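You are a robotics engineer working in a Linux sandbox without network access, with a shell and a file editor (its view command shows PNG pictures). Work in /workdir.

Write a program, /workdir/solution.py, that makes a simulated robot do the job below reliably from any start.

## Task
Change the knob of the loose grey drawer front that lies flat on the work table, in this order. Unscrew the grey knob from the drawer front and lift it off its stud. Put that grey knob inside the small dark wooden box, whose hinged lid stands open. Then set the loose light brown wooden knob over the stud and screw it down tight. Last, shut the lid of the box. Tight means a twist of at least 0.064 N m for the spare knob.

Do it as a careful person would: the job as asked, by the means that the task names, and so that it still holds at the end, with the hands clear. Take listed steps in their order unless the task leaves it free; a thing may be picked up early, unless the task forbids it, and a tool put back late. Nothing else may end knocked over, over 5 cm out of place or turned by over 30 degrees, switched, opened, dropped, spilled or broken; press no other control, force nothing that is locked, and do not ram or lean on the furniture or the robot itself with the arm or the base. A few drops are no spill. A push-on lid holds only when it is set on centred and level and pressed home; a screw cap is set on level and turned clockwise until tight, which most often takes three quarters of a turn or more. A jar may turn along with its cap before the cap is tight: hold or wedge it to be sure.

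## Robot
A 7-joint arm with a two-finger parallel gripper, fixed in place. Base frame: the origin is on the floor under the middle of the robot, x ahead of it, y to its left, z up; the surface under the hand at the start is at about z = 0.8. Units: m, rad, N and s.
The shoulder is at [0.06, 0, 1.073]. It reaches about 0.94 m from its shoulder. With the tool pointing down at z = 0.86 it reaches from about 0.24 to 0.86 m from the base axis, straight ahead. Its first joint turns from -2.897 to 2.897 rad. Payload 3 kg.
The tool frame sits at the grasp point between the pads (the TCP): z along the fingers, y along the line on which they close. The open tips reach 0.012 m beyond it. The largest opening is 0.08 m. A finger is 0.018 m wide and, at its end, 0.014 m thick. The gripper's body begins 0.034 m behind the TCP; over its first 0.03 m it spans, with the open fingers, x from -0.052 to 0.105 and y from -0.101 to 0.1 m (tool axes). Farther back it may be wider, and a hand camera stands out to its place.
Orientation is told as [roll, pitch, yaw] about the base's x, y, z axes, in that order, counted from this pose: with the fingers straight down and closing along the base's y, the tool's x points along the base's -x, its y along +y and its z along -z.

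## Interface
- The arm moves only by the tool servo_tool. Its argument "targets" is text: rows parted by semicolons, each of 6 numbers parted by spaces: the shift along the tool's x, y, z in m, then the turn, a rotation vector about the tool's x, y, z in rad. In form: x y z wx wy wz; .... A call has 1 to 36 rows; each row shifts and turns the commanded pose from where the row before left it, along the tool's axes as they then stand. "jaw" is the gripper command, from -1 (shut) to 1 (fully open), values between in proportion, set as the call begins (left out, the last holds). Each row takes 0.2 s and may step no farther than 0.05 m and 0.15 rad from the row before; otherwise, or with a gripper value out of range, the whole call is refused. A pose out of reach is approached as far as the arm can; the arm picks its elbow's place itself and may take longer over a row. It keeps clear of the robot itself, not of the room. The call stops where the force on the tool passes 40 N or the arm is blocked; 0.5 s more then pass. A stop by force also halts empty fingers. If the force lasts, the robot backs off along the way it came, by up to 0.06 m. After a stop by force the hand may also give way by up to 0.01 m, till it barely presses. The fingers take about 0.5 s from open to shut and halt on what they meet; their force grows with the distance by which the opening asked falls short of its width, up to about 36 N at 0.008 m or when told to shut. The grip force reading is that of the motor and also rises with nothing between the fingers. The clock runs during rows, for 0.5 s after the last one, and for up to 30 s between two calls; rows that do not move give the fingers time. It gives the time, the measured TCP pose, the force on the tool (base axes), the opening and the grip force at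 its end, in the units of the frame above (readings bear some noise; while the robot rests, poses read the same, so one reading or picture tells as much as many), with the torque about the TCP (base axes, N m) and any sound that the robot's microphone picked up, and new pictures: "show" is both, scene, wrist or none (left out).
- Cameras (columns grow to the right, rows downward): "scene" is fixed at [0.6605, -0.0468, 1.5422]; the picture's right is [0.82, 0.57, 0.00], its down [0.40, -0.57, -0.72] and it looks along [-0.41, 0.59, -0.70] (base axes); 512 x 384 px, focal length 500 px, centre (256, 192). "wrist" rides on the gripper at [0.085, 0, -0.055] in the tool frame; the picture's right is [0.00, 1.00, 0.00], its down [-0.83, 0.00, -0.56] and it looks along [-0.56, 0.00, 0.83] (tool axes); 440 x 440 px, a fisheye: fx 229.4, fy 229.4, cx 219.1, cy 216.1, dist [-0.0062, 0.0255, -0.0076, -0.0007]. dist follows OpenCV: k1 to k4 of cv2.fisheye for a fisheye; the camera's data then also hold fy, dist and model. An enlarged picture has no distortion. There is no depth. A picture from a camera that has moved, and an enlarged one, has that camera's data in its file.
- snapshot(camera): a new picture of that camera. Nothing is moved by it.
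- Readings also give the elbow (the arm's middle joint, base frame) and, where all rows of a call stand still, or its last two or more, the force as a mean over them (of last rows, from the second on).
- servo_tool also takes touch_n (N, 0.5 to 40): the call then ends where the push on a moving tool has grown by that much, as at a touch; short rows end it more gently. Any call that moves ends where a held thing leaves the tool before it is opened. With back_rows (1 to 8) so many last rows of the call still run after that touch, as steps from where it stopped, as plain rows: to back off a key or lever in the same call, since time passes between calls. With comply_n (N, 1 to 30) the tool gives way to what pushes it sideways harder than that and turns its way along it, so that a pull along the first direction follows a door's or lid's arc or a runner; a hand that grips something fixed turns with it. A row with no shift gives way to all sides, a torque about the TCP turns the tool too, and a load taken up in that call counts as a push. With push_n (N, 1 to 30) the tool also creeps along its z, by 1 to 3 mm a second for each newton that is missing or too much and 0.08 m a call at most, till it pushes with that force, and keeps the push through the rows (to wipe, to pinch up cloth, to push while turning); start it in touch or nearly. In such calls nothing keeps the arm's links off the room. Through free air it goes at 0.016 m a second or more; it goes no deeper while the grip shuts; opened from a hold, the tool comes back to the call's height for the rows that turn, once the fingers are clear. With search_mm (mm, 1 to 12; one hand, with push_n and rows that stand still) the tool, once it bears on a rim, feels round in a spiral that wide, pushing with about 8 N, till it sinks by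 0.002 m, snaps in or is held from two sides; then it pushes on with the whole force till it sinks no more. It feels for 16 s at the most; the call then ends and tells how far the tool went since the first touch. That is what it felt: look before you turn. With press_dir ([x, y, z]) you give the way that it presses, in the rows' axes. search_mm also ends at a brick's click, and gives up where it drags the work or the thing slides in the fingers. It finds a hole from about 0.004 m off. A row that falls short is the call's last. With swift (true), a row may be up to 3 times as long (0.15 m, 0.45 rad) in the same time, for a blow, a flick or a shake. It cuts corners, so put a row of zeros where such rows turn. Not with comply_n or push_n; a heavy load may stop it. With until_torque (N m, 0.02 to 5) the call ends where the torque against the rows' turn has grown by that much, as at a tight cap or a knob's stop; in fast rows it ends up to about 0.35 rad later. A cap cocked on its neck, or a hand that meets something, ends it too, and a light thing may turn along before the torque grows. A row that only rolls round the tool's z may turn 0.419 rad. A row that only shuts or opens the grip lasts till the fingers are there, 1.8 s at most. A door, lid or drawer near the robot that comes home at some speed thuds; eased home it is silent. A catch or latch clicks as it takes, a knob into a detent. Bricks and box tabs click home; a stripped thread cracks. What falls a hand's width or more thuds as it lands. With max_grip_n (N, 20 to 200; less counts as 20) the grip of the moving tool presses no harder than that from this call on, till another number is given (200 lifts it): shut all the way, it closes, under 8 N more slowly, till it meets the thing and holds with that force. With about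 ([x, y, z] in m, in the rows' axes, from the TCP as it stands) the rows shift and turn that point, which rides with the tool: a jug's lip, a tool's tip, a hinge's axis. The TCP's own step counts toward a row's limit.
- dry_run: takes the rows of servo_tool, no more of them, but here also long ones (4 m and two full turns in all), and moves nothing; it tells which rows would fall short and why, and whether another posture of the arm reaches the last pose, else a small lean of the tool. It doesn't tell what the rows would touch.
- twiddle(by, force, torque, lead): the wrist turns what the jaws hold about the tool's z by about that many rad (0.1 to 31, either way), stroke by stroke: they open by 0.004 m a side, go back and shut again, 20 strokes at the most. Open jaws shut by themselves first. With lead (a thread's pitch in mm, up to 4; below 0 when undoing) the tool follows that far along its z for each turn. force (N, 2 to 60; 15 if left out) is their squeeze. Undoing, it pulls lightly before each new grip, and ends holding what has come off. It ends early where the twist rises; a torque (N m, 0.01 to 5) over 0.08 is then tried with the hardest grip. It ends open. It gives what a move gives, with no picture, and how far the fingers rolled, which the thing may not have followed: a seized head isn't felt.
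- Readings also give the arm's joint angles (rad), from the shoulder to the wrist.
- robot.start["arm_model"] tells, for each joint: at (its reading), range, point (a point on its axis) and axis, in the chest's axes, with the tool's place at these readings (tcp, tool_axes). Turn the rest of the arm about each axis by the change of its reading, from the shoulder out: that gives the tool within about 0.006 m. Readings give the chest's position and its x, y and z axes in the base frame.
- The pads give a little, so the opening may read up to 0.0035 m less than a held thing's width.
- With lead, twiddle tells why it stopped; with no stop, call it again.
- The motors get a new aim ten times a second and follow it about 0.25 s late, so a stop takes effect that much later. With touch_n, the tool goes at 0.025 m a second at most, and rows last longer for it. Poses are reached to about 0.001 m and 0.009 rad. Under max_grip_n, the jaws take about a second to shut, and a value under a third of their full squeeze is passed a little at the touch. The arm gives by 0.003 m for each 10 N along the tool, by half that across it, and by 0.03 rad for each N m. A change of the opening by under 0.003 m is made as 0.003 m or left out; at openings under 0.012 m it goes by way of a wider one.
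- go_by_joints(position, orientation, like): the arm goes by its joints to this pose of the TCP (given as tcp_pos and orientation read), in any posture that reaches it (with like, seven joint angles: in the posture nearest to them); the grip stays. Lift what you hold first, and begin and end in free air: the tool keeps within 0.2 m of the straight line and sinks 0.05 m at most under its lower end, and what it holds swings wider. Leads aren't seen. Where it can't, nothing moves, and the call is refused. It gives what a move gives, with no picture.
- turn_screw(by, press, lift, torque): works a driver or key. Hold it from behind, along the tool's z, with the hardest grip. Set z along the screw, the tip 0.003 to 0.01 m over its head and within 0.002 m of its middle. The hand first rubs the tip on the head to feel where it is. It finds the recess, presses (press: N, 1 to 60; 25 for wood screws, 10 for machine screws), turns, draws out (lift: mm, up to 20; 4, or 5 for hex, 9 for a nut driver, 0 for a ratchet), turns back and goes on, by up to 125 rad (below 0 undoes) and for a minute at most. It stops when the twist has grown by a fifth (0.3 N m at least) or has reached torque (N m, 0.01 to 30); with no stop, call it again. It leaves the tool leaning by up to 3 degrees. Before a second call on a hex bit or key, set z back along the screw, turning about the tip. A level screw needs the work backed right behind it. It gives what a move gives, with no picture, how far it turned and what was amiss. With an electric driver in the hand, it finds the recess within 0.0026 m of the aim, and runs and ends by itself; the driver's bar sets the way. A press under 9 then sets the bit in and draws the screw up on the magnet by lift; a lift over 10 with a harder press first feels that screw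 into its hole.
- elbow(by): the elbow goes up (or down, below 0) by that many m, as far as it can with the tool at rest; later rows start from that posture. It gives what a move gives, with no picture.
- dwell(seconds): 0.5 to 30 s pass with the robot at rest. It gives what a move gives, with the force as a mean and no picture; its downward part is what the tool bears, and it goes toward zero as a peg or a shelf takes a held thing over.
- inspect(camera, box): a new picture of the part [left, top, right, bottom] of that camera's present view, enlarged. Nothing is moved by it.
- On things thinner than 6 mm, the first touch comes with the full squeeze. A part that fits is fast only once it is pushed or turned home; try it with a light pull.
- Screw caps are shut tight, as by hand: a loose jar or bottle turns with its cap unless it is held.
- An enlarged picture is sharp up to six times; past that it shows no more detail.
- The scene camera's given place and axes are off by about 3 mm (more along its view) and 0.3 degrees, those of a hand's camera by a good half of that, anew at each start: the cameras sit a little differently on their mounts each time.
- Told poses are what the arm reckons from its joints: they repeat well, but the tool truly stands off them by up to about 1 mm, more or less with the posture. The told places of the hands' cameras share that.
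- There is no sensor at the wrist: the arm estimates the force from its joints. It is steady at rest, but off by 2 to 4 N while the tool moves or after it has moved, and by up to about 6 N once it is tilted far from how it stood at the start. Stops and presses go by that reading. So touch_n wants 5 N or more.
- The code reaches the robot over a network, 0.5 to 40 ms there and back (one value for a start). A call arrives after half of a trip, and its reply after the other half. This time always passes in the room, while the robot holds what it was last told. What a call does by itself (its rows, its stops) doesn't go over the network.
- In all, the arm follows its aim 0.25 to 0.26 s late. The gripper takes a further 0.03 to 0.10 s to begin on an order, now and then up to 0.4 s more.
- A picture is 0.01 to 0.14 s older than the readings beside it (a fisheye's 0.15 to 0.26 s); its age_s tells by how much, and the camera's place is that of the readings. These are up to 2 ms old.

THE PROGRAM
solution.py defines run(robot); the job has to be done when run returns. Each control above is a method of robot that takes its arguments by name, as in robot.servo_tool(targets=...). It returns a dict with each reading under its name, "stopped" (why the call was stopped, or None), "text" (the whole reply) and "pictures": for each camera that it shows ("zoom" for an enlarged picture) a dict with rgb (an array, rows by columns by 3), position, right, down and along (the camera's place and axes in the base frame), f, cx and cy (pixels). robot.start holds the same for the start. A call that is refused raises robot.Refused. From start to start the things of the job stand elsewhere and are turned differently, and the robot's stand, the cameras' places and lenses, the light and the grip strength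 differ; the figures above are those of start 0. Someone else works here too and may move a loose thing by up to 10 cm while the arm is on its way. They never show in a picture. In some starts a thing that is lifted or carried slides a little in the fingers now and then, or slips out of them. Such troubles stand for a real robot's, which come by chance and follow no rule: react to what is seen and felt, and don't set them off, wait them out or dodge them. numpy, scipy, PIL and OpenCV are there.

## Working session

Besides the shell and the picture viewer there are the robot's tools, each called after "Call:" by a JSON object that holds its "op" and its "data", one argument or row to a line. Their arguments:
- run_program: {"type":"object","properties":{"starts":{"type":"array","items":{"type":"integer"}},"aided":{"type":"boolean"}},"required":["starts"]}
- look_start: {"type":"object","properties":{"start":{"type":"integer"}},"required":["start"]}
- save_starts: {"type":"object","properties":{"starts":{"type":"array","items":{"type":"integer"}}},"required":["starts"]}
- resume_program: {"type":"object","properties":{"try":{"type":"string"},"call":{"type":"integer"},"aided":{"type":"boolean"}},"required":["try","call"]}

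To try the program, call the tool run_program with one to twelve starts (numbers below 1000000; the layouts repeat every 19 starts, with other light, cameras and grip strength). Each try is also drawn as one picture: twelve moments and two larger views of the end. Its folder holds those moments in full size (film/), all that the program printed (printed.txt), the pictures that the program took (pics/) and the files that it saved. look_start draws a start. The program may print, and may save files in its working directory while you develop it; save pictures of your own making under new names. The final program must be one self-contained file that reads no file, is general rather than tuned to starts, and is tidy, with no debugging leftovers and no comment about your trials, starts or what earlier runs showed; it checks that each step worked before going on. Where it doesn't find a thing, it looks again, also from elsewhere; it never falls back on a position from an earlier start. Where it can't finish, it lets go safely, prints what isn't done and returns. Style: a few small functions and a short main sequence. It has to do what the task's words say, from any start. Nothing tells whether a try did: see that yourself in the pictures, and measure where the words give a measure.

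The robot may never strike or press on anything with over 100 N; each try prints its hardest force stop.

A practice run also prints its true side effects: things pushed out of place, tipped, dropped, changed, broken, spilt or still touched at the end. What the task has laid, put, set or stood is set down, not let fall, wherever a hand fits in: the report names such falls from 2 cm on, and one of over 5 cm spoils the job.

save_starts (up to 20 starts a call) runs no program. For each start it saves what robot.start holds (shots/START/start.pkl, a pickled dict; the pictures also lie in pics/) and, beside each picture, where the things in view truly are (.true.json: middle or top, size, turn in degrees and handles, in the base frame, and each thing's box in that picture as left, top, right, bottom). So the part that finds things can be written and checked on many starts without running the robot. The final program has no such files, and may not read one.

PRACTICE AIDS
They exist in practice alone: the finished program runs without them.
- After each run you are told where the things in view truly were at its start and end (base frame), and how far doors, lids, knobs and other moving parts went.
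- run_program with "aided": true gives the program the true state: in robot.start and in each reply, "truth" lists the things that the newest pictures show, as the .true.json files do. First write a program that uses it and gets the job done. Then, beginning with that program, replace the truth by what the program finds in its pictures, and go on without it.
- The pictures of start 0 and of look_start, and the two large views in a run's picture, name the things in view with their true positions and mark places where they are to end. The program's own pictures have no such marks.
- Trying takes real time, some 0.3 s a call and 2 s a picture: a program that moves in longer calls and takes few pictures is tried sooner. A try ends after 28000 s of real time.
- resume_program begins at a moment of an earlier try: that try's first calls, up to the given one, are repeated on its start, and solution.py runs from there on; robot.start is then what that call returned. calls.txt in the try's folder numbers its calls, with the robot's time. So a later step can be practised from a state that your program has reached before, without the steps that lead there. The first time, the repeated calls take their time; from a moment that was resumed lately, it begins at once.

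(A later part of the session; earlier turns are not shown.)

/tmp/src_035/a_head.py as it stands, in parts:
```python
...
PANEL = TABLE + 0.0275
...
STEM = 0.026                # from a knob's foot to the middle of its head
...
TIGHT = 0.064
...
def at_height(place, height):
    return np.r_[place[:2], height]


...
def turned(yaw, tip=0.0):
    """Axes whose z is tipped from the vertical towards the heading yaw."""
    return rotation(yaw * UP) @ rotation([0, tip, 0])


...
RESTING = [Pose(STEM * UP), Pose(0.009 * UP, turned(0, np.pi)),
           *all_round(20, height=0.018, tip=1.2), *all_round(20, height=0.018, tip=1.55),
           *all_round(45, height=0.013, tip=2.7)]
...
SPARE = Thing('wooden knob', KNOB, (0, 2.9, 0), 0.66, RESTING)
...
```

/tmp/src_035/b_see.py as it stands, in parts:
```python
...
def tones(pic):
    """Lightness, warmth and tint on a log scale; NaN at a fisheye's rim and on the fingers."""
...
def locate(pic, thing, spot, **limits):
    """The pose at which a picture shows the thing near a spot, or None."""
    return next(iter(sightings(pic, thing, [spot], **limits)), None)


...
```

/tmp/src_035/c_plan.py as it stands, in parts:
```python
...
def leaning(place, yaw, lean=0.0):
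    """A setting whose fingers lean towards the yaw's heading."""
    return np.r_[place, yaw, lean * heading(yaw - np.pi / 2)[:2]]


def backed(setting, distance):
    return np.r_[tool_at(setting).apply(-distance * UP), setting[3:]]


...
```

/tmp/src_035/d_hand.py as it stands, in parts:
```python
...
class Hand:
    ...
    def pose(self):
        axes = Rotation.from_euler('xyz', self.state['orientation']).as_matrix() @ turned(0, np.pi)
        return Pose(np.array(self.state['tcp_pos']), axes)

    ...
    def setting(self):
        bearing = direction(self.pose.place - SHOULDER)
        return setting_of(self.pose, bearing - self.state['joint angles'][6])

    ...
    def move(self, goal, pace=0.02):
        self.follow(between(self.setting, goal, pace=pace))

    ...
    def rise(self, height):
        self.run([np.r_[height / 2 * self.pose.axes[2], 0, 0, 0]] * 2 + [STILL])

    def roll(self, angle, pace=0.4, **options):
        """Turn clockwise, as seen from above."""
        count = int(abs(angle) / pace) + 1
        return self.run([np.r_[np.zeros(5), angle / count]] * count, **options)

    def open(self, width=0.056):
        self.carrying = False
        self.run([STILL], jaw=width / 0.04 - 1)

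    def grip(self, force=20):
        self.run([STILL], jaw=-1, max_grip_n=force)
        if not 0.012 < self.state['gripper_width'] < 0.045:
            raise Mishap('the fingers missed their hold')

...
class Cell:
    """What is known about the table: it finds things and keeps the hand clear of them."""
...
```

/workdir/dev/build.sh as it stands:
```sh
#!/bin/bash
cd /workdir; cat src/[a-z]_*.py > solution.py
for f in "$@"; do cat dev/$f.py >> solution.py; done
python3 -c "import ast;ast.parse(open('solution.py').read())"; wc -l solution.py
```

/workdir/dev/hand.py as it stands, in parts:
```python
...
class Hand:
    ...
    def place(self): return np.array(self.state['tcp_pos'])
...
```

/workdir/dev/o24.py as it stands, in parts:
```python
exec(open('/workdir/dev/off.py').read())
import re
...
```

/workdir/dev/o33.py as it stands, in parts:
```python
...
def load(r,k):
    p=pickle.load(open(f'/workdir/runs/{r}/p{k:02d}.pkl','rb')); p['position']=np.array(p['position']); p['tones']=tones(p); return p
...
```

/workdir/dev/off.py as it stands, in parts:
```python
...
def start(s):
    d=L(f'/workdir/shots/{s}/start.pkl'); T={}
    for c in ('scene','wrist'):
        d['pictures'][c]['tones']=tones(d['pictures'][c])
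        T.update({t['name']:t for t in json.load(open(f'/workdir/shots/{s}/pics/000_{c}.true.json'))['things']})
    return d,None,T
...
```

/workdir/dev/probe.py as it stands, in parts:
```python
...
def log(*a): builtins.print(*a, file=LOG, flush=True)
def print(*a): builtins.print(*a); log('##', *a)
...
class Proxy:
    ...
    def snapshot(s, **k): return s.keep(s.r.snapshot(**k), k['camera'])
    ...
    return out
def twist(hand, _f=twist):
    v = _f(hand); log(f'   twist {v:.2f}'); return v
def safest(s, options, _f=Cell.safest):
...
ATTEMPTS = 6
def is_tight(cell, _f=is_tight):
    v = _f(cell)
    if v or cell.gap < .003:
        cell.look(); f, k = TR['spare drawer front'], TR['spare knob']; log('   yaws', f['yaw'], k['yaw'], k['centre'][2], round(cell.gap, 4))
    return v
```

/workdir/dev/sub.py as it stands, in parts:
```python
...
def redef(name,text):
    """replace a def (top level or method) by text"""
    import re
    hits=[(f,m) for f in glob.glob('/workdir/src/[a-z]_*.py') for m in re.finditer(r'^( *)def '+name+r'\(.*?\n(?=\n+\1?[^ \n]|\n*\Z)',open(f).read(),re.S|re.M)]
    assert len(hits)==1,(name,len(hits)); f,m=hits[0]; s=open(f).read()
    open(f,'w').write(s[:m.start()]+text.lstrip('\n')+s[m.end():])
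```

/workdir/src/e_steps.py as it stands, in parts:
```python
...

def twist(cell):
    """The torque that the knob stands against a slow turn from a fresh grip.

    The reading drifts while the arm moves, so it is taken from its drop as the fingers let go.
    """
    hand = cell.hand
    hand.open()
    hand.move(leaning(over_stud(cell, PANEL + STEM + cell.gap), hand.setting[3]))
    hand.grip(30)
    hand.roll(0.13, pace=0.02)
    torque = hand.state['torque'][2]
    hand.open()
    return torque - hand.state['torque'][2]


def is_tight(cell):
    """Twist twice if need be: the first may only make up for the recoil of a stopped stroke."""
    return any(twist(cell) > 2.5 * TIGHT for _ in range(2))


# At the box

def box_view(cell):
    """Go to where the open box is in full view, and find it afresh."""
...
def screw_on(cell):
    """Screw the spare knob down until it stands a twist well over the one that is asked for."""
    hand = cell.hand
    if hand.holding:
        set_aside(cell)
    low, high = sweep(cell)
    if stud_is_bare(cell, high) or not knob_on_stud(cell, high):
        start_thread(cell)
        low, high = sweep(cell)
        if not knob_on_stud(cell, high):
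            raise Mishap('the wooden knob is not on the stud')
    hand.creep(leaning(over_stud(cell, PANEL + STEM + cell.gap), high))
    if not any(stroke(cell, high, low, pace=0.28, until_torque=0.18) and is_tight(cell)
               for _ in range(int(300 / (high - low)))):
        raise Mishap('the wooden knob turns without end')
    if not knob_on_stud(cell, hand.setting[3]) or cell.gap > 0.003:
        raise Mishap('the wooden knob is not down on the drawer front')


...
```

Call:
{"op": "run_program", "data": {
  "starts": [304,305,310,311,312,313,314,315,316,317,318],
  "aided": true
}}

```text
start 304: the program ran to its end; ended at 851 s after 493 calls; force stops 0; side effects: none; picture: runs/036_start304/film.png
truly, at the start (base frame, m): spare drawer front middle [0.251, 0.583, 0.82], turned 135.0 degrees; wooden knob middle [0.251, 0.583, 0.845], turned 135.0 degrees; keepsake box middle [0.518, 0.392, 0.837], turned 55.0 degrees; keepsake box lid middle [0.464, 0.43, 0.925], turned to 100.0 degrees (shut 0.0, open 100.0)
truly, at the end (base frame, m): spare drawer front middle [0.254, 0.588, 0.82], turned 131.0 degrees; wooden knob middle [0.529, 0.378, 0.825], turned 178.0 degrees; keepsake box middle [0.519, 0.39, 0.837], turned 54.0 degrees; keepsake box lid middle [0.519, 0.39, 0.882], turned to -0.0 degrees (shut 0.0, open 100.0); linen spray bottle trigger middle [0.495, 0.707, 0.98], turned to -0.0 degrees (shut 0.0, open 20.0); wood chip middle [0.611, 0.364, 0.802], turned 150.0 degrees; wood chip middle [0.518, 0.232, 0.802], turned 62.0 degrees; spare knob middle [0.254, 0.588, 0.847], turned 141.0 degrees; sanding block middle [0.693, 0.354, 0.815], turned 140.0 degrees; paint brush middle [0.661, 0.562, 0.808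], turned 133.0 degrees; linen spray bottle middle [0.516, 0.728, 0.912], turned 45.0 degrees; surface cleaner bottle trigger middle [0.589, 0.773, 1.025], turned to -0.0 degrees (shut 0.0, open 20.0); rinsing jar middle [0.711, 0.689, 0.867], turned 45.0 degrees; pine offcut middle [0.661, 0.166, 0.809], turned 135.0 degrees; surface cleaner bottle middle [0.615, 0.799, 0.935], turned 45.0 degrees; paint jar middle [0.806, 0.594, 0.851], turned -45.0 degrees
truly, parts that move: keepsake box lid turns from 0 (shut) to 100 (open) degrees: 100 at the start, -0 to 100 on the way, -0 at the end; desk fan vanes turns from 0 (shut) to 180 (open) degrees: 0 at the start, 0 to 0 on the way, 0 at the end; linen spray bottle trigger turns from 0 (shut) to 20 (open) degrees: -0 at the start, -0 to -0 on the way, -0 at the end; sander switch slides from 0 (shut) to 14 (open) mm: 0 at the start, 0 to 0 on the way, 0 at the end; surface cleaner bottle trigger turns from 0 (shut) to 20 (open) degrees: -0 at the start, -0 to -0 on the way, -0 at the end; desk fan speed dial turns from 0 (shut) to 120 (open) degrees: 0 at the start, 0 to 0 on the way, 0 at the end

start 305: the program ran to its end; ended at 937 s after 566 calls; force stops 0; side effects: none; picture: runs/036_start305/film.png
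truly, at the start (base frame, m): spare drawer front middle [0.251, 0.654, 0.82], turned 135.0 degrees; wooden knob middle [0.251, 0.654, 0.845], turned 135.0 degrees; keepsake box middle [0.539, 0.495, 0.837], turned 125.0 degrees; keepsake box lid middle [0.485, 0.457, 0.925], turned to 100.0 degrees (shut 0.0, open 100.0)
truly, at the end (base frame, m): spare drawer front middle [0.248, 0.652, 0.82], turned 133.0 degrees; wooden knob middle [0.549, 0.501, 0.825], turned -120.0 degrees; keepsake box middle [0.539, 0.495, 0.837], turned 125.0 degrees; keepsake box lid middle [0.539, 0.496, 0.882], turned to -0.0 degrees (shut 0.0, open 100.0); wood chip middle [0.611, 0.435, 0.802], turned 150.0 degrees; wood chip middle [0.518, 0.303, 0.802], turned 62.0 degrees; sanding block middle [0.693, 0.424, 0.815], turned 140.0 degrees; linen spray bottle trigger middle [0.495, 0.777, 0.98], turned to -0.0 degrees (shut 0.0, open 20.0); paint brush middle [0.661, 0.633, 0.808], turned 133.0 degrees; spare knob middle [0.248, 0.652, 0.845], turned 105.0 degrees; pine offcut middle [0.661, 0.237, 0.809], turned 135.0 degrees; linen spray bottle middle [0.516, 0.799, 0.912], turned 45.0 degrees; sander switch middle [0.8, 0.308, 0.879], slid to 0.0 (shut 0.0, open 0.014); surface cleaner bottle trigger middle [0.589, 0.844, 1.025], turned to -0.0 degrees (shut 0.0, open 20.0); palm sander middle [0.847, 0.345, 0.865], turned -45.0 degrees; wood chip middle [0.785, 0.241, 0.802], turned 88.0 degrees
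truly, parts that move: keepsake box lid turns from 0 (shut) to 100 (open) degrees: 100 at the start, -0 to 100 on the way, -0 at the end; linen spray bottle trigger turns from 0 (shut) to 20 (open) degrees: -0 at the start, -0 to -0 on the way, -0 at the end; desk fan vanes turns from 0 (shut) to 180 (open) degrees: 0 at the start, 0 to 0 on the way, 0 at the end; surface cleaner bottle trigger turns from 0 (shut) to 20 (open) degrees: -0 at the start, -0 to -0 on the way, -0 at the end; sander switch slides from 0 (shut) to 14 (open) mm: 0 at the start, 0 to 0 on the way, 0 at the end; desk fan speed dial turns from 0 (shut) to 120 (open) degrees: 0 at the start, 0 to 0 on the way, 0 at the end

start 310: the program ran to its end; ended at 1006 s after 535 calls; force stops 0; side effects: none; picture: runs/036_start310/film.png
truly, at the start (base frame, m): spare drawer front middle [0.251, 0.654, 0.82], turned 135.0 degrees; wooden knob middle [0.251, 0.654, 0.845], turned 135.0 degrees; keepsake box middle [0.528, 0.564, 0.837], turned 101.0 degrees; keepsake box lid middle [0.463, 0.552, 0.925], turned to 100.0 degrees (shut 0.0, open 100.0); wood chip middle [0.518, 0.303, 0.802], turned 62.0 degrees; wood chip middle [0.611, 0.435, 0.802], turned 150.0 degrees; pine offcut middle [0.661, 0.237, 0.809], turned 135.0 degrees; sanding block middle [0.693, 0.424, 0.815], turned 140.0 degrees
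truly, at the end (base frame, m): spare drawer front middle [0.252, 0.659, 0.82], turned 132.0 degrees; wooden knob middle [0.54, 0.569, 0.825], turned -145.0 degrees; keepsake box middle [0.529, 0.565, 0.837], turned 100.0 degrees; keepsake box lid middle [0.529, 0.566, 0.882], turned to -0.0 degrees (shut 0.0, open 100.0); linen spray bottle trigger middle [0.495, 0.777, 0.98], turned to -0.0 degrees (shut 0.0, open 20.0); spare knob middle [0.252, 0.659, 0.845], turned 19.0 degrees; linen spray bottle middle [0.516, 0.799, 0.912], turned 45.0 degrees; wood chip middle [0.611, 0.435, 0.802], turned 150.0 degrees; surface cleaner bottle trigger middle [0.589, 0.844, 1.025], turned to -0.0 degrees (shut 0.0, open 20.0); paint brush middle [0.661, 0.633, 0.808], turned 133.0 degrees; sanding block middle [0.693, 0.424, 0.815], turned 140.0 degrees; wood chip middle [0.518, 0.303, 0.802], turned 62.0 degrees; rinsing jar middle [0.711, 0.76, 0.867], turned 45.0 degrees; surface cleaner bottle middle [0.615, 0.87, 0.935], turned 45.0 degrees; cleaning sponge middle [0.29, 0.841, 0.816]; desk fan vanes middle [0.405, 0.964, 1.065], turned to 0.0 degrees (shut 0.0, open 180.0)
truly, parts that move: keepsake box lid turns from 0 (shut) to 100 (open) degrees: 100 at the start, -0 to 100 on the way, -0 at the end; sander switch slides from 0 (shut) to 14 (open) mm: 0 at the start, 0 to 0 on the way, 0 at the end; linen spray bottle trigger turns from 0 (shut) to 20 (open) degrees: -0 at the start, -0 to -0 on the way, -0 at the end; surface cleaner bottle trigger turns from 0 (shut) to 20 (open) degrees: -0 at the start, -0 to -0 on the way, -0 at the end; desk fan vanes turns from 0 (shut) to 180 (open) degrees: 0 at the start, 0 to 0 on the way, 0 at the end; desk fan speed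 dial turns from 0 (shut) to 120 (open) degrees: 0 at the start, 0 to 0 on the way, 0 at the end
screw_on: the wooden knob has to be stood up first

start 311: the program ran to its end; ended at 1088 s after 662 calls; force stops 0; side effects: none; picture: runs/036_start311/film.png
truly, at the start (base frame, m): spare drawer front middle [0.59, 0.285, 0.82], turned 90.0 degrees; wooden knob middle [0.59, 0.285, 0.845], turned 90.0 degrees; keepsake box middle [0.558, -0.059, 0.837], turned -100.0 degrees; keepsake box lid middle [0.623, -0.07, 0.925], turned to 100.0 degrees (shut 0.0, open 100.0); wood chip middle [0.53, -0.152, 0.802], turned 17.0 degrees; pine offcut middle [0.585, -0.3, 0.809], turned 90.0 degrees; sanding block middle [0.74, -0.19, 0.815], turned 95.0 degrees; sander switch middle [0.734, -0.348, 0.879], slid to 0.0 (shut 0.0, open 0.014)
truly, at the end (base frame, m): spare drawer front middle [0.589, 0.282, 0.82], turned 88.0 degrees; wooden knob middle [0.54, -0.059, 0.825], turned -90.0 degrees; keepsake box middle [0.557, -0.059, 0.837], turned -100.0 degrees; keepsake box lid middle [0.556, -0.059, 0.882], turned to -0.0 degrees (shut 0.0, open 100.0); wood chip middle [0.69, -0.125, 0.802], turned 105.0 degrees; wood chip middle [0.53, -0.152, 0.802], turned 17.0 degrees; sanding block middle [0.74, -0.19, 0.815], turned 95.0 degrees; pine offcut middle [0.585, -0.3, 0.809], turned 90.0 degrees; sander switch middle [0.734, -0.348, 0.879], slid to 0.0 (shut 0.0, open 0.014); paint brush middle [0.865, -0.02, 0.808], turned 88.0 degrees; linen spray bottle trigger middle [0.849, 0.2, 0.98], turned to -0.0 degrees (shut 0.0, open 20.0); palm sander middle [0.793, -0.355, 0.865], turned -90.0 degrees; lid middle [0.99, -0.1, 0.899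], turned -90.0 degrees; wood chip middle [0.675, -0.385, 0.802], turned 43.0 degrees; spare knob middle [0.589, 0.282, 0.845], turned 91.0 degrees; linen spray bottle middle [0.88, 0.2, 0.912], turned 0.0 degrees
truly, parts that move: keepsake box lid turns from 0 (shut) to 100 (open) degrees: 100 at the start, -0 to 100 on the way, -0 at the end; sander switch slides from 0 (shut) to 14 (open) mm: 0 at the start, 0 to 0 on the way, 0 at the end; desk fan vanes turns from 0 (shut) to 180 (open) degrees: 0 at the start, 0 to 0 on the way, 0 at the end; linen spray bottle trigger turns from 0 (shut) to 20 (open) degrees: -0 at the start, -0 to -0 on the way, -0 at the end; surface cleaner bottle trigger turns from 0 (shut) to 20 (open) degrees: -0 at the start, -0 to -0 on the way, -0 at the end; desk fan speed dial turns from 0 (shut) to 120 (open) degrees: 0 at the start, 0 to 0 on the way, 0 at the end
stow: stopped in row 4: the held thing left the tool; the commanded pose is now the measured one

start 312: the program ran to its end; ended at 1039 s after 586 calls; force stops 0; side effects: none; picture: runs/036_start312/film.png
truly, at the start (base frame, m): spare drawer front middle [0.251, 0.654, 0.82], turned 135.0 degrees; wooden knob middle [0.251, 0.654, 0.845], turned 135.0 degrees; keepsake box middle [0.395, 0.379, 0.837], turned -155.0 degrees; keepsake box lid middle [0.423, 0.319, 0.925], turned to 100.0 degrees (shut 0.0, open 100.0)
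truly, at the end (base frame, m): spare drawer front middle [0.251, 0.658, 0.82], turned 131.0 degrees; wooden knob middle [0.388, 0.392, 0.825], turned -38.0 degrees; keepsake box middle [0.394, 0.38, 0.837], turned -155.0 degrees; keepsake box lid middle [0.394, 0.381, 0.882], turned to -0.0 degrees (shut 0.0, open 100.0); wood chip middle [0.518, 0.303, 0.802], turned 62.0 degrees; wood chip middle [0.611, 0.435, 0.802], turned 150.0 degrees; pine offcut middle [0.661, 0.237, 0.809], turned 135.0 degrees; sanding block middle [0.693, 0.424, 0.815], turned 140.0 degrees; sander switch middle [0.8, 0.308, 0.879], slid to 0.0 (shut 0.0, open 0.014); spare knob middle [0.251, 0.658, 0.845], turned 116.0 degrees
truly, parts that move: keepsake box lid turns from 0 (shut) to 100 (open) degrees: 100 at the start, -0 to 100 on the way, -0 at the end; linen spray bottle trigger turns from 0 (shut) to 20 (open) degrees: -0 at the start, -0 to -0 on the way, -0 at the end; desk fan vanes turns from 0 (shut) to 180 (open) degrees: 0 at the start, 0 to 0 on the way, 0 at the end; surface cleaner bottle trigger turns from 0 (shut) to 20 (open) degrees: -0 at the start, -0 to -0 on the way, -0 at the end; sander switch slides from 0 (shut) to 14 (open) mm: 0 at the start, 0 to 0 on the way, 0 at the end; desk fan speed dial turns from 0 (shut) to 120 (open) degrees: 0 at the start, 0 to 0 on the way, 0 at the end

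start 313: the program ran to its end; ended at 865 s after 491 calls; force stops 0; side effects: none; picture: runs/036_start313/film.png
truly, at the start (base frame, m): spare drawer front middle [0.322, 0.654, 0.82], turned 135.0 degrees; wooden knob middle [0.322, 0.654, 0.845], turned 135.0 degrees; keepsake box middle [0.468, 0.434, 0.837], turned -75.0 degrees; keepsake box lid middle [0.532, 0.451, 0.925], turned to 100.0 degrees (shut 0.0, open 100.0)
truly, at the end (base frame, m): spare drawer front middle [0.318, 0.654, 0.82], turned 134.0 degrees; wooden knob middle [0.452, 0.431, 0.825], turned 48.0 degrees; keepsake box middle [0.466, 0.435, 0.837], turned -75.0 degrees; keepsake box lid middle [0.466, 0.435, 0.882], turned to -0.0 degrees (shut 0.0, open 100.0); wood chip middle [0.589, 0.303, 0.802], turned 62.0 degrees; sanding block middle [0.764, 0.424, 0.815], turned 140.0 degrees; linen spray bottle trigger middle [0.565, 0.777, 0.98], turned to -0.0 degrees (shut 0.0, open 20.0); spare knob middle [0.318, 0.654, 0.845], turned 112.0 degrees; paint brush middle [0.732, 0.633, 0.808], turned 133.0 degrees; pine offcut middle [0.732, 0.237, 0.809], turned 135.0 degrees; linen spray bottle middle [0.587, 0.799, 0.912], turned 45.0 degrees; surface cleaner bottle trigger middle [0.66, 0.844, 1.025], turned to -0.0 degrees (shut 0.0, open 20.0); lid middle [0.877, 0.664, 0.899], turned -45.0 degrees; palm sander middle [0.918, 0.345, 0.865], turned -45.0 degrees; rinsing jar middle [0.782, 0.76, 0.867], turned 45.0 degrees
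truly, parts that move: keepsake box lid turns from 0 (shut) to 100 (open) degrees: 100 at the start, -0 to 100 on the way, -0 at the end; linen spray bottle trigger turns from 0 (shut) to 20 (open) degrees: -0 at the start, -0 to -0 on the way, -0 at the end; surface cleaner bottle trigger turns from 0 (shut) to 20 (open) degrees: -0 at the start, -0 to -0 on the way, -0 at the end; desk fan vanes turns from 0 (shut) to 180 (open) degrees: 0 at the start, 0 to 0 on the way, 0 at the end; desk fan speed dial turns from 0 (shut) to 120 (open) degrees: 0 at the start, 0 to 0 on the way, 0 at the end; sander switch slides from 0 (shut) to 14 (open) mm: 0 at the start, 0 to 0 on the way, 0 at the end

start 314: the program ran to its end; ended at 788 s after 436 calls; force stops 0; side effects: none; picture: runs/036_start314/film.png
truly, at the start (base frame, m): spare drawer front middle [0.286, 0.619, 0.82], turned 135.0 degrees; wooden knob middle [0.286, 0.619, 0.845], turned 135.0 degrees; keepsake box middle [0.389, 0.375, 0.837], turned 122.0 degrees; keepsake box lid middle [0.333, 0.339, 0.925], turned to 100.0 degrees (shut 0.0, open 100.0); linen spray bottle trigger middle [0.53, 0.742, 0.98], turned to -0.0 degrees (shut 0.0, open 20.0); spare knob middle [0.474, 0.658, 0.817], turned 45.0 degrees
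truly, at the end (base frame, m): spare drawer front middle [0.281, 0.623, 0.82], turned 134.0 degrees; wooden knob middle [0.4, 0.386, 0.825], turned -116.0 degrees; keepsake box middle [0.389, 0.377, 0.837], turned 123.0 degrees; keepsake box lid middle [0.389, 0.378, 0.882], turned to -0.0 degrees (shut 0.0, open 100.0); wood chip middle [0.553, 0.268, 0.802], turned 62.0 degrees; spare knob middle [0.281, 0.623, 0.845], turned 95.0 degrees
truly, parts that move: keepsake box lid turns from 0 (shut) to 100 (open) degrees: 100 at the start, -0 to 100 on the way, -0 at the end; linen spray bottle trigger turns from 0 (shut) to 20 (open) degrees: -0 at the start, -0 to -0 on the way, -0 at the end; desk fan vanes turns from 0 (shut) to 180 (open) degrees: 0 at the start, 0 to 0 on the way, 0 at the end; surface cleaner bottle trigger turns from 0 (shut) to 20 (open) degrees: -0 at the start, -0 to -0 on the way, -0 at the end; desk fan speed dial turns from 0 (shut) to 120 (open) degrees: 0 at the start, 0 to 0 on the way, 0 at the end

start 315: the program ran to its end; ended at 941 s after 524 calls; force stops 0; side effects: none; picture: runs/036_start315/film.png
truly, at the start (base frame, m): spare drawer front middle [0.286, 0.548, 0.82], turned 135.0 degrees; wooden knob middle [0.286, 0.548, 0.845], turned 135.0 degrees; keepsake box middle [0.54, 0.412, 0.837], turned -152.0 degrees; keepsake box lid middle [0.571, 0.354, 0.925], turned to 100.0 degrees (shut 0.0, open 100.0)
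truly, at the end (base frame, m): spare drawer front middle [0.288, 0.544, 0.82], turned 133.0 degrees; wooden knob middle [0.53, 0.422, 0.823], turned 5.0 degrees; keepsake box middle [0.537, 0.411, 0.837], turned -151.0 degrees; keepsake box lid middle [0.537, 0.412, 0.882], turned to -0.0 degrees (shut 0.0, open 100.0); wood chip middle [0.647, 0.329, 0.802], turned 150.0 degrees; sanding block middle [0.728, 0.318, 0.815], turned 140.0 degrees; paint brush middle [0.697, 0.527, 0.808], turned 133.0 degrees; linen spray bottle trigger middle [0.53, 0.671, 0.98], turned to -0.0 degrees (shut 0.0, open 20.0); pine offcut middle [0.697, 0.131, 0.809], turned 135.0 degrees; lid middle [0.842, 0.558, 0.899], turned -45.0 degrees; palm sander middle [0.882, 0.238, 0.865], turned -45.0 degrees; linen spray bottle middle [0.552, 0.693, 0.912], turned 45.0 degrees; surface cleaner bottle trigger middle [0.625, 0.738, 1.025], turned to -0.0 degrees (shut 0.0, open 20.0); spare knob middle [0.288, 0.544, 0.845], turned 117.0 degrees; paint jar middle [0.842, 0.558, 0.851], turned -45.0 degrees; rinsing jar middle [0.746, 0.654, 0.867], turned 45.0 degrees
truly, parts that move: keepsake box lid turns from 0 (shut) to 100 (open) degrees: 100 at the start, -0 to 100 on the way, -0 at the end; desk fan vanes turns from 0 (shut) to 180 (open) degrees: 0 at the start, 0 to 0 on the way, 0 at the end; linen spray bottle trigger turns from 0 (shut) to 20 (open) degrees: -0 at the start, -0 to -0 on the way, -0 at the end; surface cleaner bottle trigger turns from 0 (shut) to 20 (open) degrees: -0 at the start, -0 to -0 on the way, -0 at the end; sander switch slides from 0 (shut) to 14 (open) mm: 0 at the start, 0 to 0 on the way, 0 at the end; desk fan speed dial turns from 0 (shut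) to 120 (open) degrees: 0 at the start, 0 to 0 on the way, 0 at the end
stow: stopped in row 22: the held thing left the tool; the commanded pose is now the measured one

start 316: the program ran to its end; ended at 800 s after 442 calls; force stops 0; side effects: none; picture: runs/036_start316/film.png
truly, at the start (base frame, m): spare drawer front middle [0.322, 0.654, 0.82], turned 135.0 degrees; wooden knob middle [0.322, 0.654, 0.845], turned 135.0 degrees; keepsake box middle [0.482, 0.349, 0.837], turned 103.0 degrees; keepsake box lid middle [0.418, 0.334, 0.925], turned to 100.0 degrees (shut 0.0, open 100.0)
truly, at the end (base frame, m): spare drawer front middle [0.321, 0.659, 0.82], turned 126.0 degrees; wooden knob middle [0.499, 0.358, 0.825], turned -126.0 degrees; keepsake box middle [0.483, 0.353, 0.837], turned 104.0 degrees; keepsake box lid middle [0.484, 0.353, 0.882], turned to -0.0 degrees (shut 0.0, open 100.0); wood chip middle [0.589, 0.303, 0.802], turned 62.0 degrees; wood chip middle [0.682, 0.435, 0.802], turned 150.0 degrees; spare knob middle [0.321, 0.659, 0.845], turned 96.0 degrees; pine offcut middle [0.732, 0.237, 0.809], turned 135.0 degrees; sanding block middle [0.764, 0.424, 0.815], turned 140.0 degrees
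truly, parts that move: keepsake box lid turns from 0 (shut) to 100 (open) degrees: 100 at the start, -0 to 100 on the way, -0 at the end; linen spray bottle trigger turns from 0 (shut) to 20 (open) degrees: -0 at the start, -0 to -0 on the way, -0 at the end; sander switch slides from 0 (shut) to 14 (open) mm: 0 at the start, 0 to 0 on the way, 0 at the end; surface cleaner bottle trigger turns from 0 (shut) to 20 (open) degrees: -0 at the start, -0 to -0 on the way, -0 at the end; desk fan vanes turns from 0 (shut) to 180 (open) degrees: 0 at the start, 0 to 0 on the way, 0 at the end; desk fan speed dial turns from 0 (shut) to 120 (open) degrees: 0 at the start, 0 to 0 on the way, 0 at the end

start 317: the program ran to its end; ended at 1096 s after 676 calls; force stops 0; side effects: none; picture: runs/036_start317/film.png
truly, at the start (base frame, m): spare drawer front middle [0.286, 0.619, 0.82], turned 135.0 degrees; wooden knob middle [0.286, 0.619, 0.845], turned 135.0 degrees; keepsake box middle [0.514, 0.469, 0.837], turned 67.0 degrees; keepsake box lid middle [0.453, 0.495, 0.925], turned to 100.0 degrees (shut 0.0, open 100.0); linen spray bottle trigger middle [0.53, 0.742, 0.98], turned to -0.0 degrees (shut 0.0, open 20.0); spare knob middle [0.474, 0.658, 0.817], turned 45.0 degrees
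truly, at the end (base frame, m): spare drawer front middle [0.288, 0.617, 0.82], turned 134.0 degrees; wooden knob middle [0.531, 0.463, 0.825], turned -172.0 degrees; keepsake box middle [0.516, 0.467, 0.837], turned 66.0 degrees; keepsake box lid middle [0.516, 0.467, 0.882], turned to -0.0 degrees (shut 0.0, open 100.0); linen spray bottle trigger middle [0.53, 0.742, 0.98], turned to -0.0 degrees (shut 0.0, open 20.0); spare knob middle [0.288, 0.617, 0.845], turned 62.0 degrees; wood chip middle [0.647, 0.4, 0.802], turned 150.0 degrees; linen spray bottle middle [0.552, 0.764, 0.912], turned 45.0 degrees; wood chip middle [0.553, 0.268, 0.802], turned 62.0 degrees; paint brush middle [0.697, 0.598, 0.808], turned 133.0 degrees; sanding block middle [0.728, 0.389, 0.815], turned 140.0 degrees; cleaning sponge middle [0.325, 0.806, 0.816]; rinsing jar middle [0.746, 0.725, 0.867], turned 45.0 degrees; surface cleaner bottle middle [0.651, 0.834, 0.935], turned 45.0 degrees; desk fan vanes middle [0.441, 0.929, 1.065], turned to 0.0 degrees (shut 0.0, open 180.0)
truly, parts that move: keepsake box lid turns from 0 (shut) to 100 (open) degrees: 100 at the start, -0 to 100 on the way, -0 at the end; linen spray bottle trigger turns from 0 (shut) to 20 (open) degrees: -0 at the start, -0 to -0 on the way, -0 at the end; desk fan vanes turns from 0 (shut) to 180 (open) degrees: 0 at the start, 0 to 0 on the way, 0 at the end; sander switch slides from 0 (shut) to 14 (open) mm: 0 at the start, 0 to 0 on the way, 0 at the end; surface cleaner bottle trigger turns from 0 (shut) to 20 (open) degrees: -0 at the start, -0 to -0 on the way, -0 at the end; desk fan speed dial turns from 0 (shut) to 120 (open) degrees: 0 at the start, 0 to 0 on the way, 0 at the end
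screw_on: the wooden knob has to be stood up first

start 318: the program ran to its end; ended at 857 s after 485 calls; force stops 0; side effects: none; picture: runs/036_start318/film.png
truly, at the start (base frame, m): spare drawer front middle [0.287, 0.619, 0.82], turned 135.0 degrees; wooden knob middle [0.287, 0.619, 0.845], turned 135.0 degrees; keepsake box middle [0.51, 0.462, 0.837], turned -25.0 degrees; keepsake box lid middle [0.538, 0.522, 0.925], turned to 100.0 degrees (shut 0.0, open 100.0); linen spray bottle trigger middle [0.53, 0.742, 0.98], turned to -0.0 degrees (shut 0.0, open 20.0); spare knob middle [0.474, 0.658, 0.817], turned 45.0 degrees; cleaning sponge middle [0.325, 0.806, 0.816]
truly, at the end (base frame, m): spare drawer front middle [0.287, 0.616, 0.82], turned 132.0 degrees; wooden knob middle [0.508, 0.446, 0.825], turned 95.0 degrees; keepsake box middle [0.512, 0.46, 0.837], turned -24.0 degrees; keepsake box lid middle [0.511, 0.459, 0.882], turned to -0.0 degrees (shut 0.0, open 100.0); linen spray bottle trigger middle [0.53, 0.742, 0.98], turned to -0.0 degrees (shut 0.0, open 20.0); linen spray bottle middle [0.552, 0.764, 0.912], turned 45.0 degrees; paint brush middle [0.697, 0.597, 0.808], turned 133.0 degrees; wood chip middle [0.647, 0.4, 0.802], turned 150.0 degrees; surface cleaner bottle trigger middle [0.625, 0.808, 1.025], turned to -0.0 degrees (shut 0.0, open 20.0); sanding block middle [0.728, 0.389, 0.815], turned 140.0 degrees; spare knob middle [0.287, 0.616, 0.845], turned 123.0 degrees; rinsing jar middle [0.746, 0.725, 0.867], turned 45.0 degrees; lid middle [0.842, 0.629, 0.899], turned -45.0 degrees; wood chip middle [0.553, 0.268, 0.802], turned 62.0 degrees; surface cleaner bottle middle [0.651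, 0.834, 0.935], turned 45.0 degrees; paint jar middle [0.842, 0.629, 0.851], turned -45.0 degrees
truly, parts that move: keepsake box lid turns from 0 (shut) to 100 (open) degrees: 100 at the start, -0 to 100 on the way, -0 at the end; linen spray bottle trigger turns from 0 (shut) to 20 (open) degrees: -0 at the start, -0 to -0 on the way, -0 at the end; desk fan vanes turns from 0 (shut) to 180 (open) degrees: 0 at the start, 0 to 0 on the way, 0 at the end; surface cleaner bottle trigger turns from 0 (shut) to 20 (open) degrees: -0 at the start, -0 to -0 on the way, -0 at the end; sander switch slides from 0 (shut) to 14 (open) mm: 0 at the start, 0 to 0 on the way, 0 at the end; desk fan speed dial turns from 0 (shut) to 120 (open) degrees: 0 at the start, 0 to 0 on the way, 0 at the end
```

```bash
cd /workdir; for d in runs/036_*; do echo "${d#runs/036_start} $(grep -h '  twist\|  yaws' $d/log.txt | awk '/twist/{printf " %s",$2} /yaws/{printf " [%d %s]",$2,substr($4,4)}' | sed 's/ 0\./ ./g; s/ -0\./ -./g')"; done; grep -B19 -A6 "twist 0.\(1[6-9]\|[2-9]\)" runs/036_start304/log.txt | sed 's/stopped in row \([0-9]*\).*/STOP \1/; s/0.3999999999999999/.4/' | cut -c1-150; grep "see spare" runs/036_start304/log.txt | tail -1
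```

```text
304  .00 .00 -.01 -.01 .00 -.02 .01 .01 .02 .01 .02 .02 -.01 .02 .00 -.01 .26 [131 47]
305  .02 .00 .02 .00 .00 .00 .01 .01 -.01 .01 -.01 .00 .00 .02 -.01 .00 [135 47] .01 .00 [135 46] -.01 .02 [135 45] .01 -.04 [135 45] .27 [133 45]
310  .01 .05 .01 -.02 .01 .03 .01 .01 .04 .00 [135 47] .13 .22 [132 45]
311  .00 -.01 .01 .00 .01 .00 .01 .00 .01 .00 .01 .00 .00 .01 .00 .01 .01 .01 -.01 .01 .00 .01 -.07 .01 .02 .01 [90 45] .05 .08 [90 45] .10 .12 [89 45] .22 [88 45]
312  .00 .00 .01 .00 .00 .00 .02 .01 .01 .01 .00 .00 .00 .01 .00 .01 -.01 .01 .01 .01 [135 47] .02 -.01 [135 45] .03 .34 [131 45]
313  .00 .01 .02 -.01 .00 -.01 .00 .01 .01 .02 [135 47] .34 [134 45]
314  .01 .00 .09 .22 [134 45]
315  -.07 .00 -.05 .00 .02 .00 -.01 .01 [134 46] .00 .01 [134 45] -.16 .00 [134 45] .30 [133 45]
316  .00 .01 .04 .28 [126 45]
317  .00 .00 .00 -.01 .02 .01 -.01 .00 .01 .01 .01 .00 .00 .01 .00 .00 .00 .00 .01 .02 -.01 .00 .02 -.01 [135 46] -.09 .01 [135 46] .00 .01 [135 46] .03 .01 [134 46] .02 .08 [135 45] .10 .36 [134 45]
318  .01 .00 -.01 .00 .00 .00 [135 46] -.01 .01 [135 46] .07 .23 [132 45]
453 t774 n3  [0.2533, 0.5879, 0.8581] [0.003, -0.002, -2.082] F [-0.1, -3.5, 6.7]  T 0.11 w 0.035 q7 -2.583  
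454 t777 n16 {'until_torque': 0.18} [0.2537, 0.5878, 0.8572] [-0.002, 0.0, 0.0] F [-0.5, -1.8, 5.3]  T -0.14 w 0.035 q7 1.213  
455 t778 n1 {'jaw': .4} [0.2537, 0.5877, 0.8572] [-0.002, 0.002, 0.0] F [0.29, -0.4, 1.41] M T -0.14 w 0.0561 q7 1.213  
456 t781 n11  [0.2531, 0.5879, 0.8547] [0.004, -0.008, -2.075] F [1.3, -1.4, 0.0]  T 0.08 w 0.0561 q7 -2.583  
457 t782 n3  [0.2534, 0.5874, 0.8574] [-0.004, 0.005, -2.079] F [1.2, -2.3, -1.2]  T 0.11 w 0.0561 q7 -2.583  
458 t784 n1 {'jaw': -1, 'max_grip_n': 20} [0.2531, 0.5876, 0.8574] [-0.004, 0.005, -2.079] F [0.99, -2.24, -1.05] M T 0.09 w 0.0347 q7 -2.581  
459 t785 n3  [0.2531, 0.5877, 0.8574] [-0.004, 0.005, -2.079] F [0.5, -4.5, 5.5]  T 0.08 w 0.0347 q7 -2.581  
460 t789 n16 {'until_torque': 0.18} [0.2538, 0.5877, 0.8565] [0.002, -0.005, 0.003] F [0.4, -2.1, 6.0]  T -0.06 w 0.0347 q7 1.222  
461 t790 n1 {'jaw': .4} [0.2538, 0.5876, 0.8564] [0.002, -0.004, 0.005] F [0.44, -0.35, 1.62] M T -0.05 w 0.0554 q7 1.22  
462 t793 n11  [0.2531, 0.587, 0.8547] [-0.004, 0.007, -2.07] F [0.9, -1.8, 0.8]  T 0.09 w 0.0554 q7 -2.578  
463 t794 n3  [0.2534, 0.5884, 0.857] [0.004, -0.003, -2.088] F [1.2, -2.3, 0.8]  T 0.1 w 0.0554 q7 -2.564  
464 t795 n1 {'jaw': -1, 'max_grip_n': 20} [0.2536, 0.5883, 0.8571] [0.004, -0.002, -2.088] F [1.29, -2.38, 0.85] M T 0.1 w 0.0347 q7 -2.564  
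465 t796 n3  [0.2536, 0.5883, 0.8571] [0.002, -0.002, -2.088] F [0.6, -4.8, 7.3]  T 0.07 w 0.0347 q7 -2.564  
466 t801 n16 {'until_torque': 0.18} [0.2532, 0.5885, 0.8562] [-0.004, 0.0, -0.005] F [1.0, -0.6, 1.0]  T 0.26 w 0.0347 q7 1.23  STOP 16
467 t802 n1 {'jaw': .4} [0.2533, 0.5885, 0.8562] [-0.004, 0.0, -0.005] F [1.32, -0.47, 1.04] M T 0.26 w 0.0558 q7 1.23  
468 t803 n3  [0.2532, 0.5885, 0.8562] [-0.004, 0.0, -0.005] F [1.5, -0.4, 1.1]  T 0.28 w 0.0558 q7 1.23  
469 t805 n1 {'jaw': -1, 'max_grip_n': 30} [0.2527, 0.5879, 0.8561] [-0.004, 0.0, -0.005] F [1.46, -0.05, 1.28] M T 0.15 w 0.0347 q7 1.232  
470 t808 n7  [0.2533, 0.5878, 0.8562] [-0.001, 0.002, -0.14] F [0.5, 0.0, 0.9]  T 0.16 w 0.0347 q7 1.349  
471 t809 n1 {'jaw': .4} [0.2533, 0.5878, 0.8562] [-0.001, 0.002, -0.14] F [0.36, -0.36, 0.65] M T -0.1 w 0.0564 q7 1.349  
   twist 0.26
472 pic p39 wrist
   yaws 131.0 141.0 0.847 0.0032
   plan 5 risk 0.00 top 0.905 to [ 0.25  0.59  0.91 -0.14  0.    0.  ] 0.0s
473 t811 n6  [0.2534, 0.5876, 0.9051] [-0.001, 0.002, -0.14] F [-0.1, -0.4, 0.0]  T 0.14 w 0.0564 q7 1.36  
474 t812 n3  [0.2533, 0.5874, 0.9049] [0.005, -0.002, -0.14] F [-0.1, -0.5, 0.5]  T 0.09 w 0.0564 q7 1.361  
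475 pic p40 zoom
   see spare OK 0.92/0.00 err 1.9 -0.2 -0.2 tilt 0/0
```

```bash
cd /workdir; for s in 315 311; do grep -B4 -A12 -m1 "left the tool" runs/036_start$s/log.txt | grep -v plan | sed 's/0.3999999999999999/.4/' | cut -c1-170; echo; done
```

```text
===== stow bias [0. 0. 0.]
196 pic p20 scene
   see box OK 0.85/0.64 err -0.8 -6.8 0.0
197 t358 n36  [0.3909, 0.4987, 0.913] [0.0, -0.002, 1.787] F [1.5, -0.6, 0.7]  T 0.06 w 0.0061 q7 -0.731  stopped in row 22: the held thing left the tool; the commanded p
## stow: stopped in row 22: the held thing left the tool; the commanded pose is now the measured one
198 t359 n3  [0.3908, 0.4987, 0.913] [0.002, -0.002, 1.785] F [1.22, -1.22, 0.94] M T 0.02 w 0.0 q7 -0.731  
199 t360 n1 {'jaw': .4} [0.3908, 0.4987, 0.913] [0.002, -0.002, 1.785] F [1.22, -1.24, 0.97] M T 0.01 w 0.0561 q7 -0.731  
200 t361 n2  [0.3908, 0.4987, 0.913] [0.002, -0.002, 1.785] F [1.23, -1.22, 0.97] M T 0.01 w 0.0561 q7 -0.731  
201 t366 n25  [0.5718, 0.3488, 1.0512] [0.002, -0.002, -1.058] F [0.0, -0.6, 0.6]  T -0.06 w 0.0561 q7 1.625  
202 t368 n3  [0.5716, 0.3486, 1.0501] [0.002, -0.002, -1.056] F [0.0, 0.1, 0.0]  T 0.06 w 0.0561 q7 1.625  
   MOVED wooden knob [0.288, 0.548, 0.88] -92.0 -> [0.431, 0.429, 0.815] -178.0 68 None
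203 pic p21 wrist
   see box OK 0.86/0.40 err -1.4 -1.8 0.0
204 pic p22 zoom
   see inbox NONE 0.22/0.00 err 67.3 -32.5 10.5 tilt 0/68

195 pic p20 scene
   see box NONE 0.56/0.53 err 2.1 -1.8 0.0
196 t354 n36  [0.5816, 0.2485, 0.9] [-0.005, 0.003, -0.161] F [1.0, 0.4, 0.8]  T 0.01 w 0.0346 q7 0.616  
197 t356 n17  [0.5678, 0.1764, 0.9074] [0.002, 0.002, -0.166] F [0.4, 0.5, 0.4]  T 0.0 w 0.0106 q7 0.496  stopped in row 4: the held thing left the tool; the commanded po
## stow: stopped in row 4: the held thing left the tool; the commanded pose is now the measured one
198 t357 n3  [0.5679, 0.1763, 0.9074] [0.002, 0.002, -0.166] F [0.34, 0.77, 0.84] M T 0.03 w 0.0 q7 0.496  
199 t358 n1 {'jaw': .4} [0.5679, 0.1763, 0.9074] [0.002, 0.002, -0.166] F [0.31, 0.78, 0.89] M T 0.03 w 0.0557 q7 0.496  
200 t359 n2  [0.5679, 0.1763, 0.9074] [0.002, 0.002, -0.166] F [0.33, 0.79, 0.89] M T 0.03 w 0.0557 q7 0.496  
201 t364 n21  [0.6304, -0.0655, 1.0496] [0.0, 0.002, -0.166] F [-0.2, -0.1, 0.7]  T 0.21 w 0.0557 q7 0.031  
202 t365 n3  [0.6303, -0.0656, 1.0498] [0.0, 0.002, -0.157] F [-0.1, 0.1, 0.3]  T 0.23 w 0.0557 q7 0.023  
   MOVED wooden knob [0.589, 0.285, 0.88] -139.0 -> [0.57, 0.214, 0.845] 15.0 0 None
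203 pic p21 wrist
   see box OK 0.90/0.50 err 0.0 -0.0 0.0
204 pic p22 zoom
   see inbox NONE 0.22/0.20 err -13.8 -264.5 -16.3 tilt 155/0
```

```bash
cd /workdir; for d in runs/03[036]_*; do sed -n '/===== screw_on/,/===== shut_lid/p' $d/log.txt | grep "see spare" | tail -1 | awk '{printf "%s ", $8}'; done; echo; for d in runs/03[036]_*; do sed -n '/===== screw_on/,/===== shut_lid/p' $d/log.txt | grep "see spare" | tail -2 | head -1 | awk '{printf "%s ", $8}'; done; echo; cat > dev/o34.py <<'E'
import sys,pickle,re,glob
src=''.join(open(f).read() for f in sorted(glob.glob('/workdir/src/[a-z]_*.py'))); exec(src)
out=[]
for d in sorted(glob.glob('/workdir/runs/03[036]_*')):
    L=open(d+'/log.txt').read()
    if '===== shut_lid' not in L: continue
    k=re.findall(r'pic (p\d+) zoom',L.split('===== shut_lid')[0])[-1]
    p=pickle.load(open(f'{d}/{k}.pkl','rb')); p['tones']=tones(p); p['position']=np.array(p['position'])-Rotation.from_euler('xyz',p['ori']).as_matrix()@turned(0,np.pi)@p['bias']
    foot=at_height(p['known']['drawer front'][0],PANEL+.005)
    kb=locate(p,SPARE._replace(stances=RESTING[:1]),foot,reach=.016,depth=.013)
    out.append(round(1000*(kb.place[2]-PANEL-STEM),1))
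print(sorted(out))
E
python3 dev/o34.py
```

```text
0.2 -0.5 -0.2 -1.3 -0.1 -0.6 -0.7 -0.2 -0.5 -0.3 -1.2 -0.6 -0.3 -0.0 -0.9 -1.0 -0.4 -0.8 -0.8 -0.2 -0.8 -1.4 -1.3 -0.5 -0.6 0.0 -0.4 -0.9 -0.6 0.1 
-0.7 -0.7 -0.4 -0.7 -1.2 -2.0 -1.4 -1.4 -1.3 -1.4 -1.1 -0.6 -1.6 -0.6 -1.0 -1.7 -1.2 -1.2 -1.2 -0.9 -1.8 -2.5 -1.3 -1.1 -1.5 -0.7 -0.9 -1.1 -0.9 -0.8 
[np.float64(-1.4), np.float64(-1.3), np.float64(-1.3), np.float64(-1.2), np.float64(-1.0), np.float64(-0.9), np.float64(-0.9), np.float64(-0.8), np.float64(-0.8), np.float64(-0.8), np.float64(-0.7), np.float64(-0.6), np.float64(-0.6), np.float64(-0.6), np.float64(-0.6), np.float64(-0.5), np.float64(-0.5), np.float64(-0.5), np.float64(-0.4), np.float64(-0.4), np.float64(-0.3), np.float64(-0.3), np.float64(-0.2), np.float64(-0.2), np.float64(-0.1), np.float64(-0.0), np.float64(0.0), np.float64(0.1), np.float64(0.2), np.float64(1.8)]
```

```bash
cd /workdir; cat > dev/exp.py <<'E'

def run(robot):
    robot.start['pictures'] = robot.snapshot(camera='wrist')['pictures']; cell = Cell(Proxy(robot)); hand = cell.hand
    global CELL
    CELL = cell
    def tr(tag):
        r = robot.snapshot(camera='wrist'); d = {t['name']: t for t in r['truth']}
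        f, k = d['spare drawer front'], d['spare knob']
        print(f"{tag:10s} hand {np.degrees(hand.setting[3]):.1f} front {f['yaw']} knob {k['yaw']} off {f['yaw'] - k['yaw']} T {hand.state['torque'][2]} Fz {hand.state['contact_force'][2]} z {hand.pose.place[2]}")
    place = np.r_[hand.pose.place[:2], PANEL + STEM]; y0 = hand.setting[3] + .3
    tr('start')
    for press, pace in (.003, .15), (.003, .28), (.005, .15), (.003, .15):
        hand.open(); hand.move(leaning(place, y0)); hand.grip(); hand.rise(-press); tr(f'press {press} {pace}')
        hand.roll(1.0, pace=pace); tr('stroke')
    hand.open(); hand.move(leaning(place, y0)); hand.grip(30); hand.roll(.4, pace=.05); tr('turn'); hand.open(); hand.move(backed(hand.setting, .06))
E
dev/build.sh probe exp
```

```text
1221 solution.py
```

Call:
{"op": "resume_program", "data": {
  "try": "033_start215",
  "call": 476,
  "aided": true
}}

```text
start 215: the program ran to its end; ended at 954 s after 37 calls; force stops 0; side effects: none; picture: runs/037_start215/film.png
truly, at the start (base frame, m): spare drawer front middle [0.251, 0.654, 0.82], turned 135.0 degrees; wooden knob middle [0.251, 0.654, 0.845], turned 135.0 degrees; keepsake box middle [0.528, 0.564, 0.837], turned 101.0 degrees; keepsake box lid middle [0.463, 0.552, 0.925], turned to 100.0 degrees (shut 0.0, open 100.0)
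truly, at the end (base frame, m): spare drawer front middle [0.245, 0.649, 0.82], turned 113.0 degrees; wooden knob middle [0.54, 0.572, 0.825], turned -140.0 degrees; keepsake box middle [0.528, 0.564, 0.837], turned 101.0 degrees; keepsake box lid middle [0.463, 0.552, 0.925], turned to 100.0 degrees (shut 0.0, open 100.0); spare knob middle [0.245, 0.649, 0.845], turned 54.0 degrees; cleaning sponge middle [0.29, 0.841, 0.816]; linen spray bottle trigger middle [0.495, 0.777, 0.98], turned to -0.0 degrees (shut 0.0, open 20.0); linen spray bottle middle [0.516, 0.799, 0.912], turned 45.0 degrees; desk fan speed dial middle [0.385, 0.944, 0.847], turned to 0.0 degrees (shut 0.0, open 120.0); desk fan vanes middle [0.405, 0.964, 1.065], turned to 0.0 degrees (shut 0.0, open 180.0); desk fan middle [0.435, 0.993, 0.999], turned -45.0 degrees; pressing mat middle [0.039, 0.972, 0.806], turned 45.0 degrees; linen dresser mat middle [0.039, 0.975, 0.813], its own corners [[0.044, 0.739, 0.815], [0.257, 0.946, 0.813], [0.037, 1.188, 0.815], [-0.176, 0.982, 0.813]], 100% lying open; surface cleaner bottle trigger middle [0.589, 0.844, 1.025], turned to -0.0 degrees (shut 0.0, open 20.0); paint brush middle [0.661, 0.633, 0.808], turned 133.0 degrees; surface cleaner bottle middle [0.615, 0.87, 0.935], turned 45.0 degrees
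truly, parts that move: keepsake box lid turns from 0 (shut) to 100 (open) degrees: 100 at the start, 100 to 100 on the way, 100 at the end; linen spray bottle trigger turns from 0 (shut) to 20 (open) degrees: -0 at the start, -0 to -0 on the way, -0 at the end; desk fan speed dial turns from 0 (shut) to 120 (open) degrees: 0 at the start, 0 to 0 on the way, 0 at the end; desk fan vanes turns from 0 (shut) to 180 (open) degrees: 0 at the start, 0 to 0 on the way, 0 at the end; surface cleaner bottle trigger turns from 0 (shut) to 20 (open) degrees: -0 at the start, -0 to -0 on the way, -0 at the end
start      hand 212.8 front 136.0 knob 79.0 off 57.0 T 0.04 Fz -0.7 z 0.8534
press 0.003 0.15 hand 229.9 front 136.0 knob 79.0 off 57.0 T 0.04 Fz 5.5 z 0.8539
stroke     hand 172.8 front 133.0 knob 74.0 off 59.0 T 0.37 Fz 0.3 z 0.8508
press 0.003 0.28 hand 230.0 front 133.0 knob 74.0 off 59.0 T 0.06 Fz 6.2 z 0.8537
stroke     hand 173.3 front 131.0 knob 72.0 off 59.0 T 0.41 Fz 0.9 z 0.8505
press 0.005 0.15 hand 230.0 front 131.0 knob 72.0 off 59.0 T 0.05 Fz 8.8 z 0.8533
stroke     hand 173.0 front 130.0 knob 70.0 off 60.0 T 0.27 Fz 4.6 z 0.8505
press 0.003 0.15 hand 229.7 front 130.0 knob 70.0 off 60.0 T -0.05 Fz 5.1 z 0.8519
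stroke     hand 172.5 front 126.0 knob 67.0 off 59.0 T 0.16 Fz 2.2 z 0.8505
turn       hand 207.2 front 113.0 knob 54.0 off 59.0 T 0.37 Fz -1.7 z 0.8536
```

```bash
cd /workdir; python3 - <<'E'
import sys; sys.path.insert(0,'/workdir/dev'); from sub import *
redef('is_tight', '''def is_tight(cell):
    """Whether the knob stands two twists in a row, since a single reading can be far off.

    A stopped stroke recoils, so the first twist may do no more than make up for that.
    """
    firm = 2.5 * TIGHT
    return any(twist(cell, 0.13) > firm for _ in range(2)) and twist(cell, 0.07) > firm
''')
sub("def twist(cell):", "def twist(cell, angle):")
sub("hand.roll(0.13, pace=0.02)", "hand.roll(angle, pace=0.02)")
sub("pace=0.28, until_torque", "pace=0.18, until_torque")
sub("or cell.gap > 0.003:", "or cell.gap > 0.0012:")
t=open('/workdir/dev/probe.py').read()
t=t.replace("def twist(hand, _f=twist):\n    v = _f(hand)","def twist(hand, a, _f=twist):\n    v = _f(hand, a)").replace("if v or cell.gap < .003:","if v:")
open('/workdir/dev/probe.py','w').write(t)
E
dev/build.sh probe
```

```text
1210 solution.py
```

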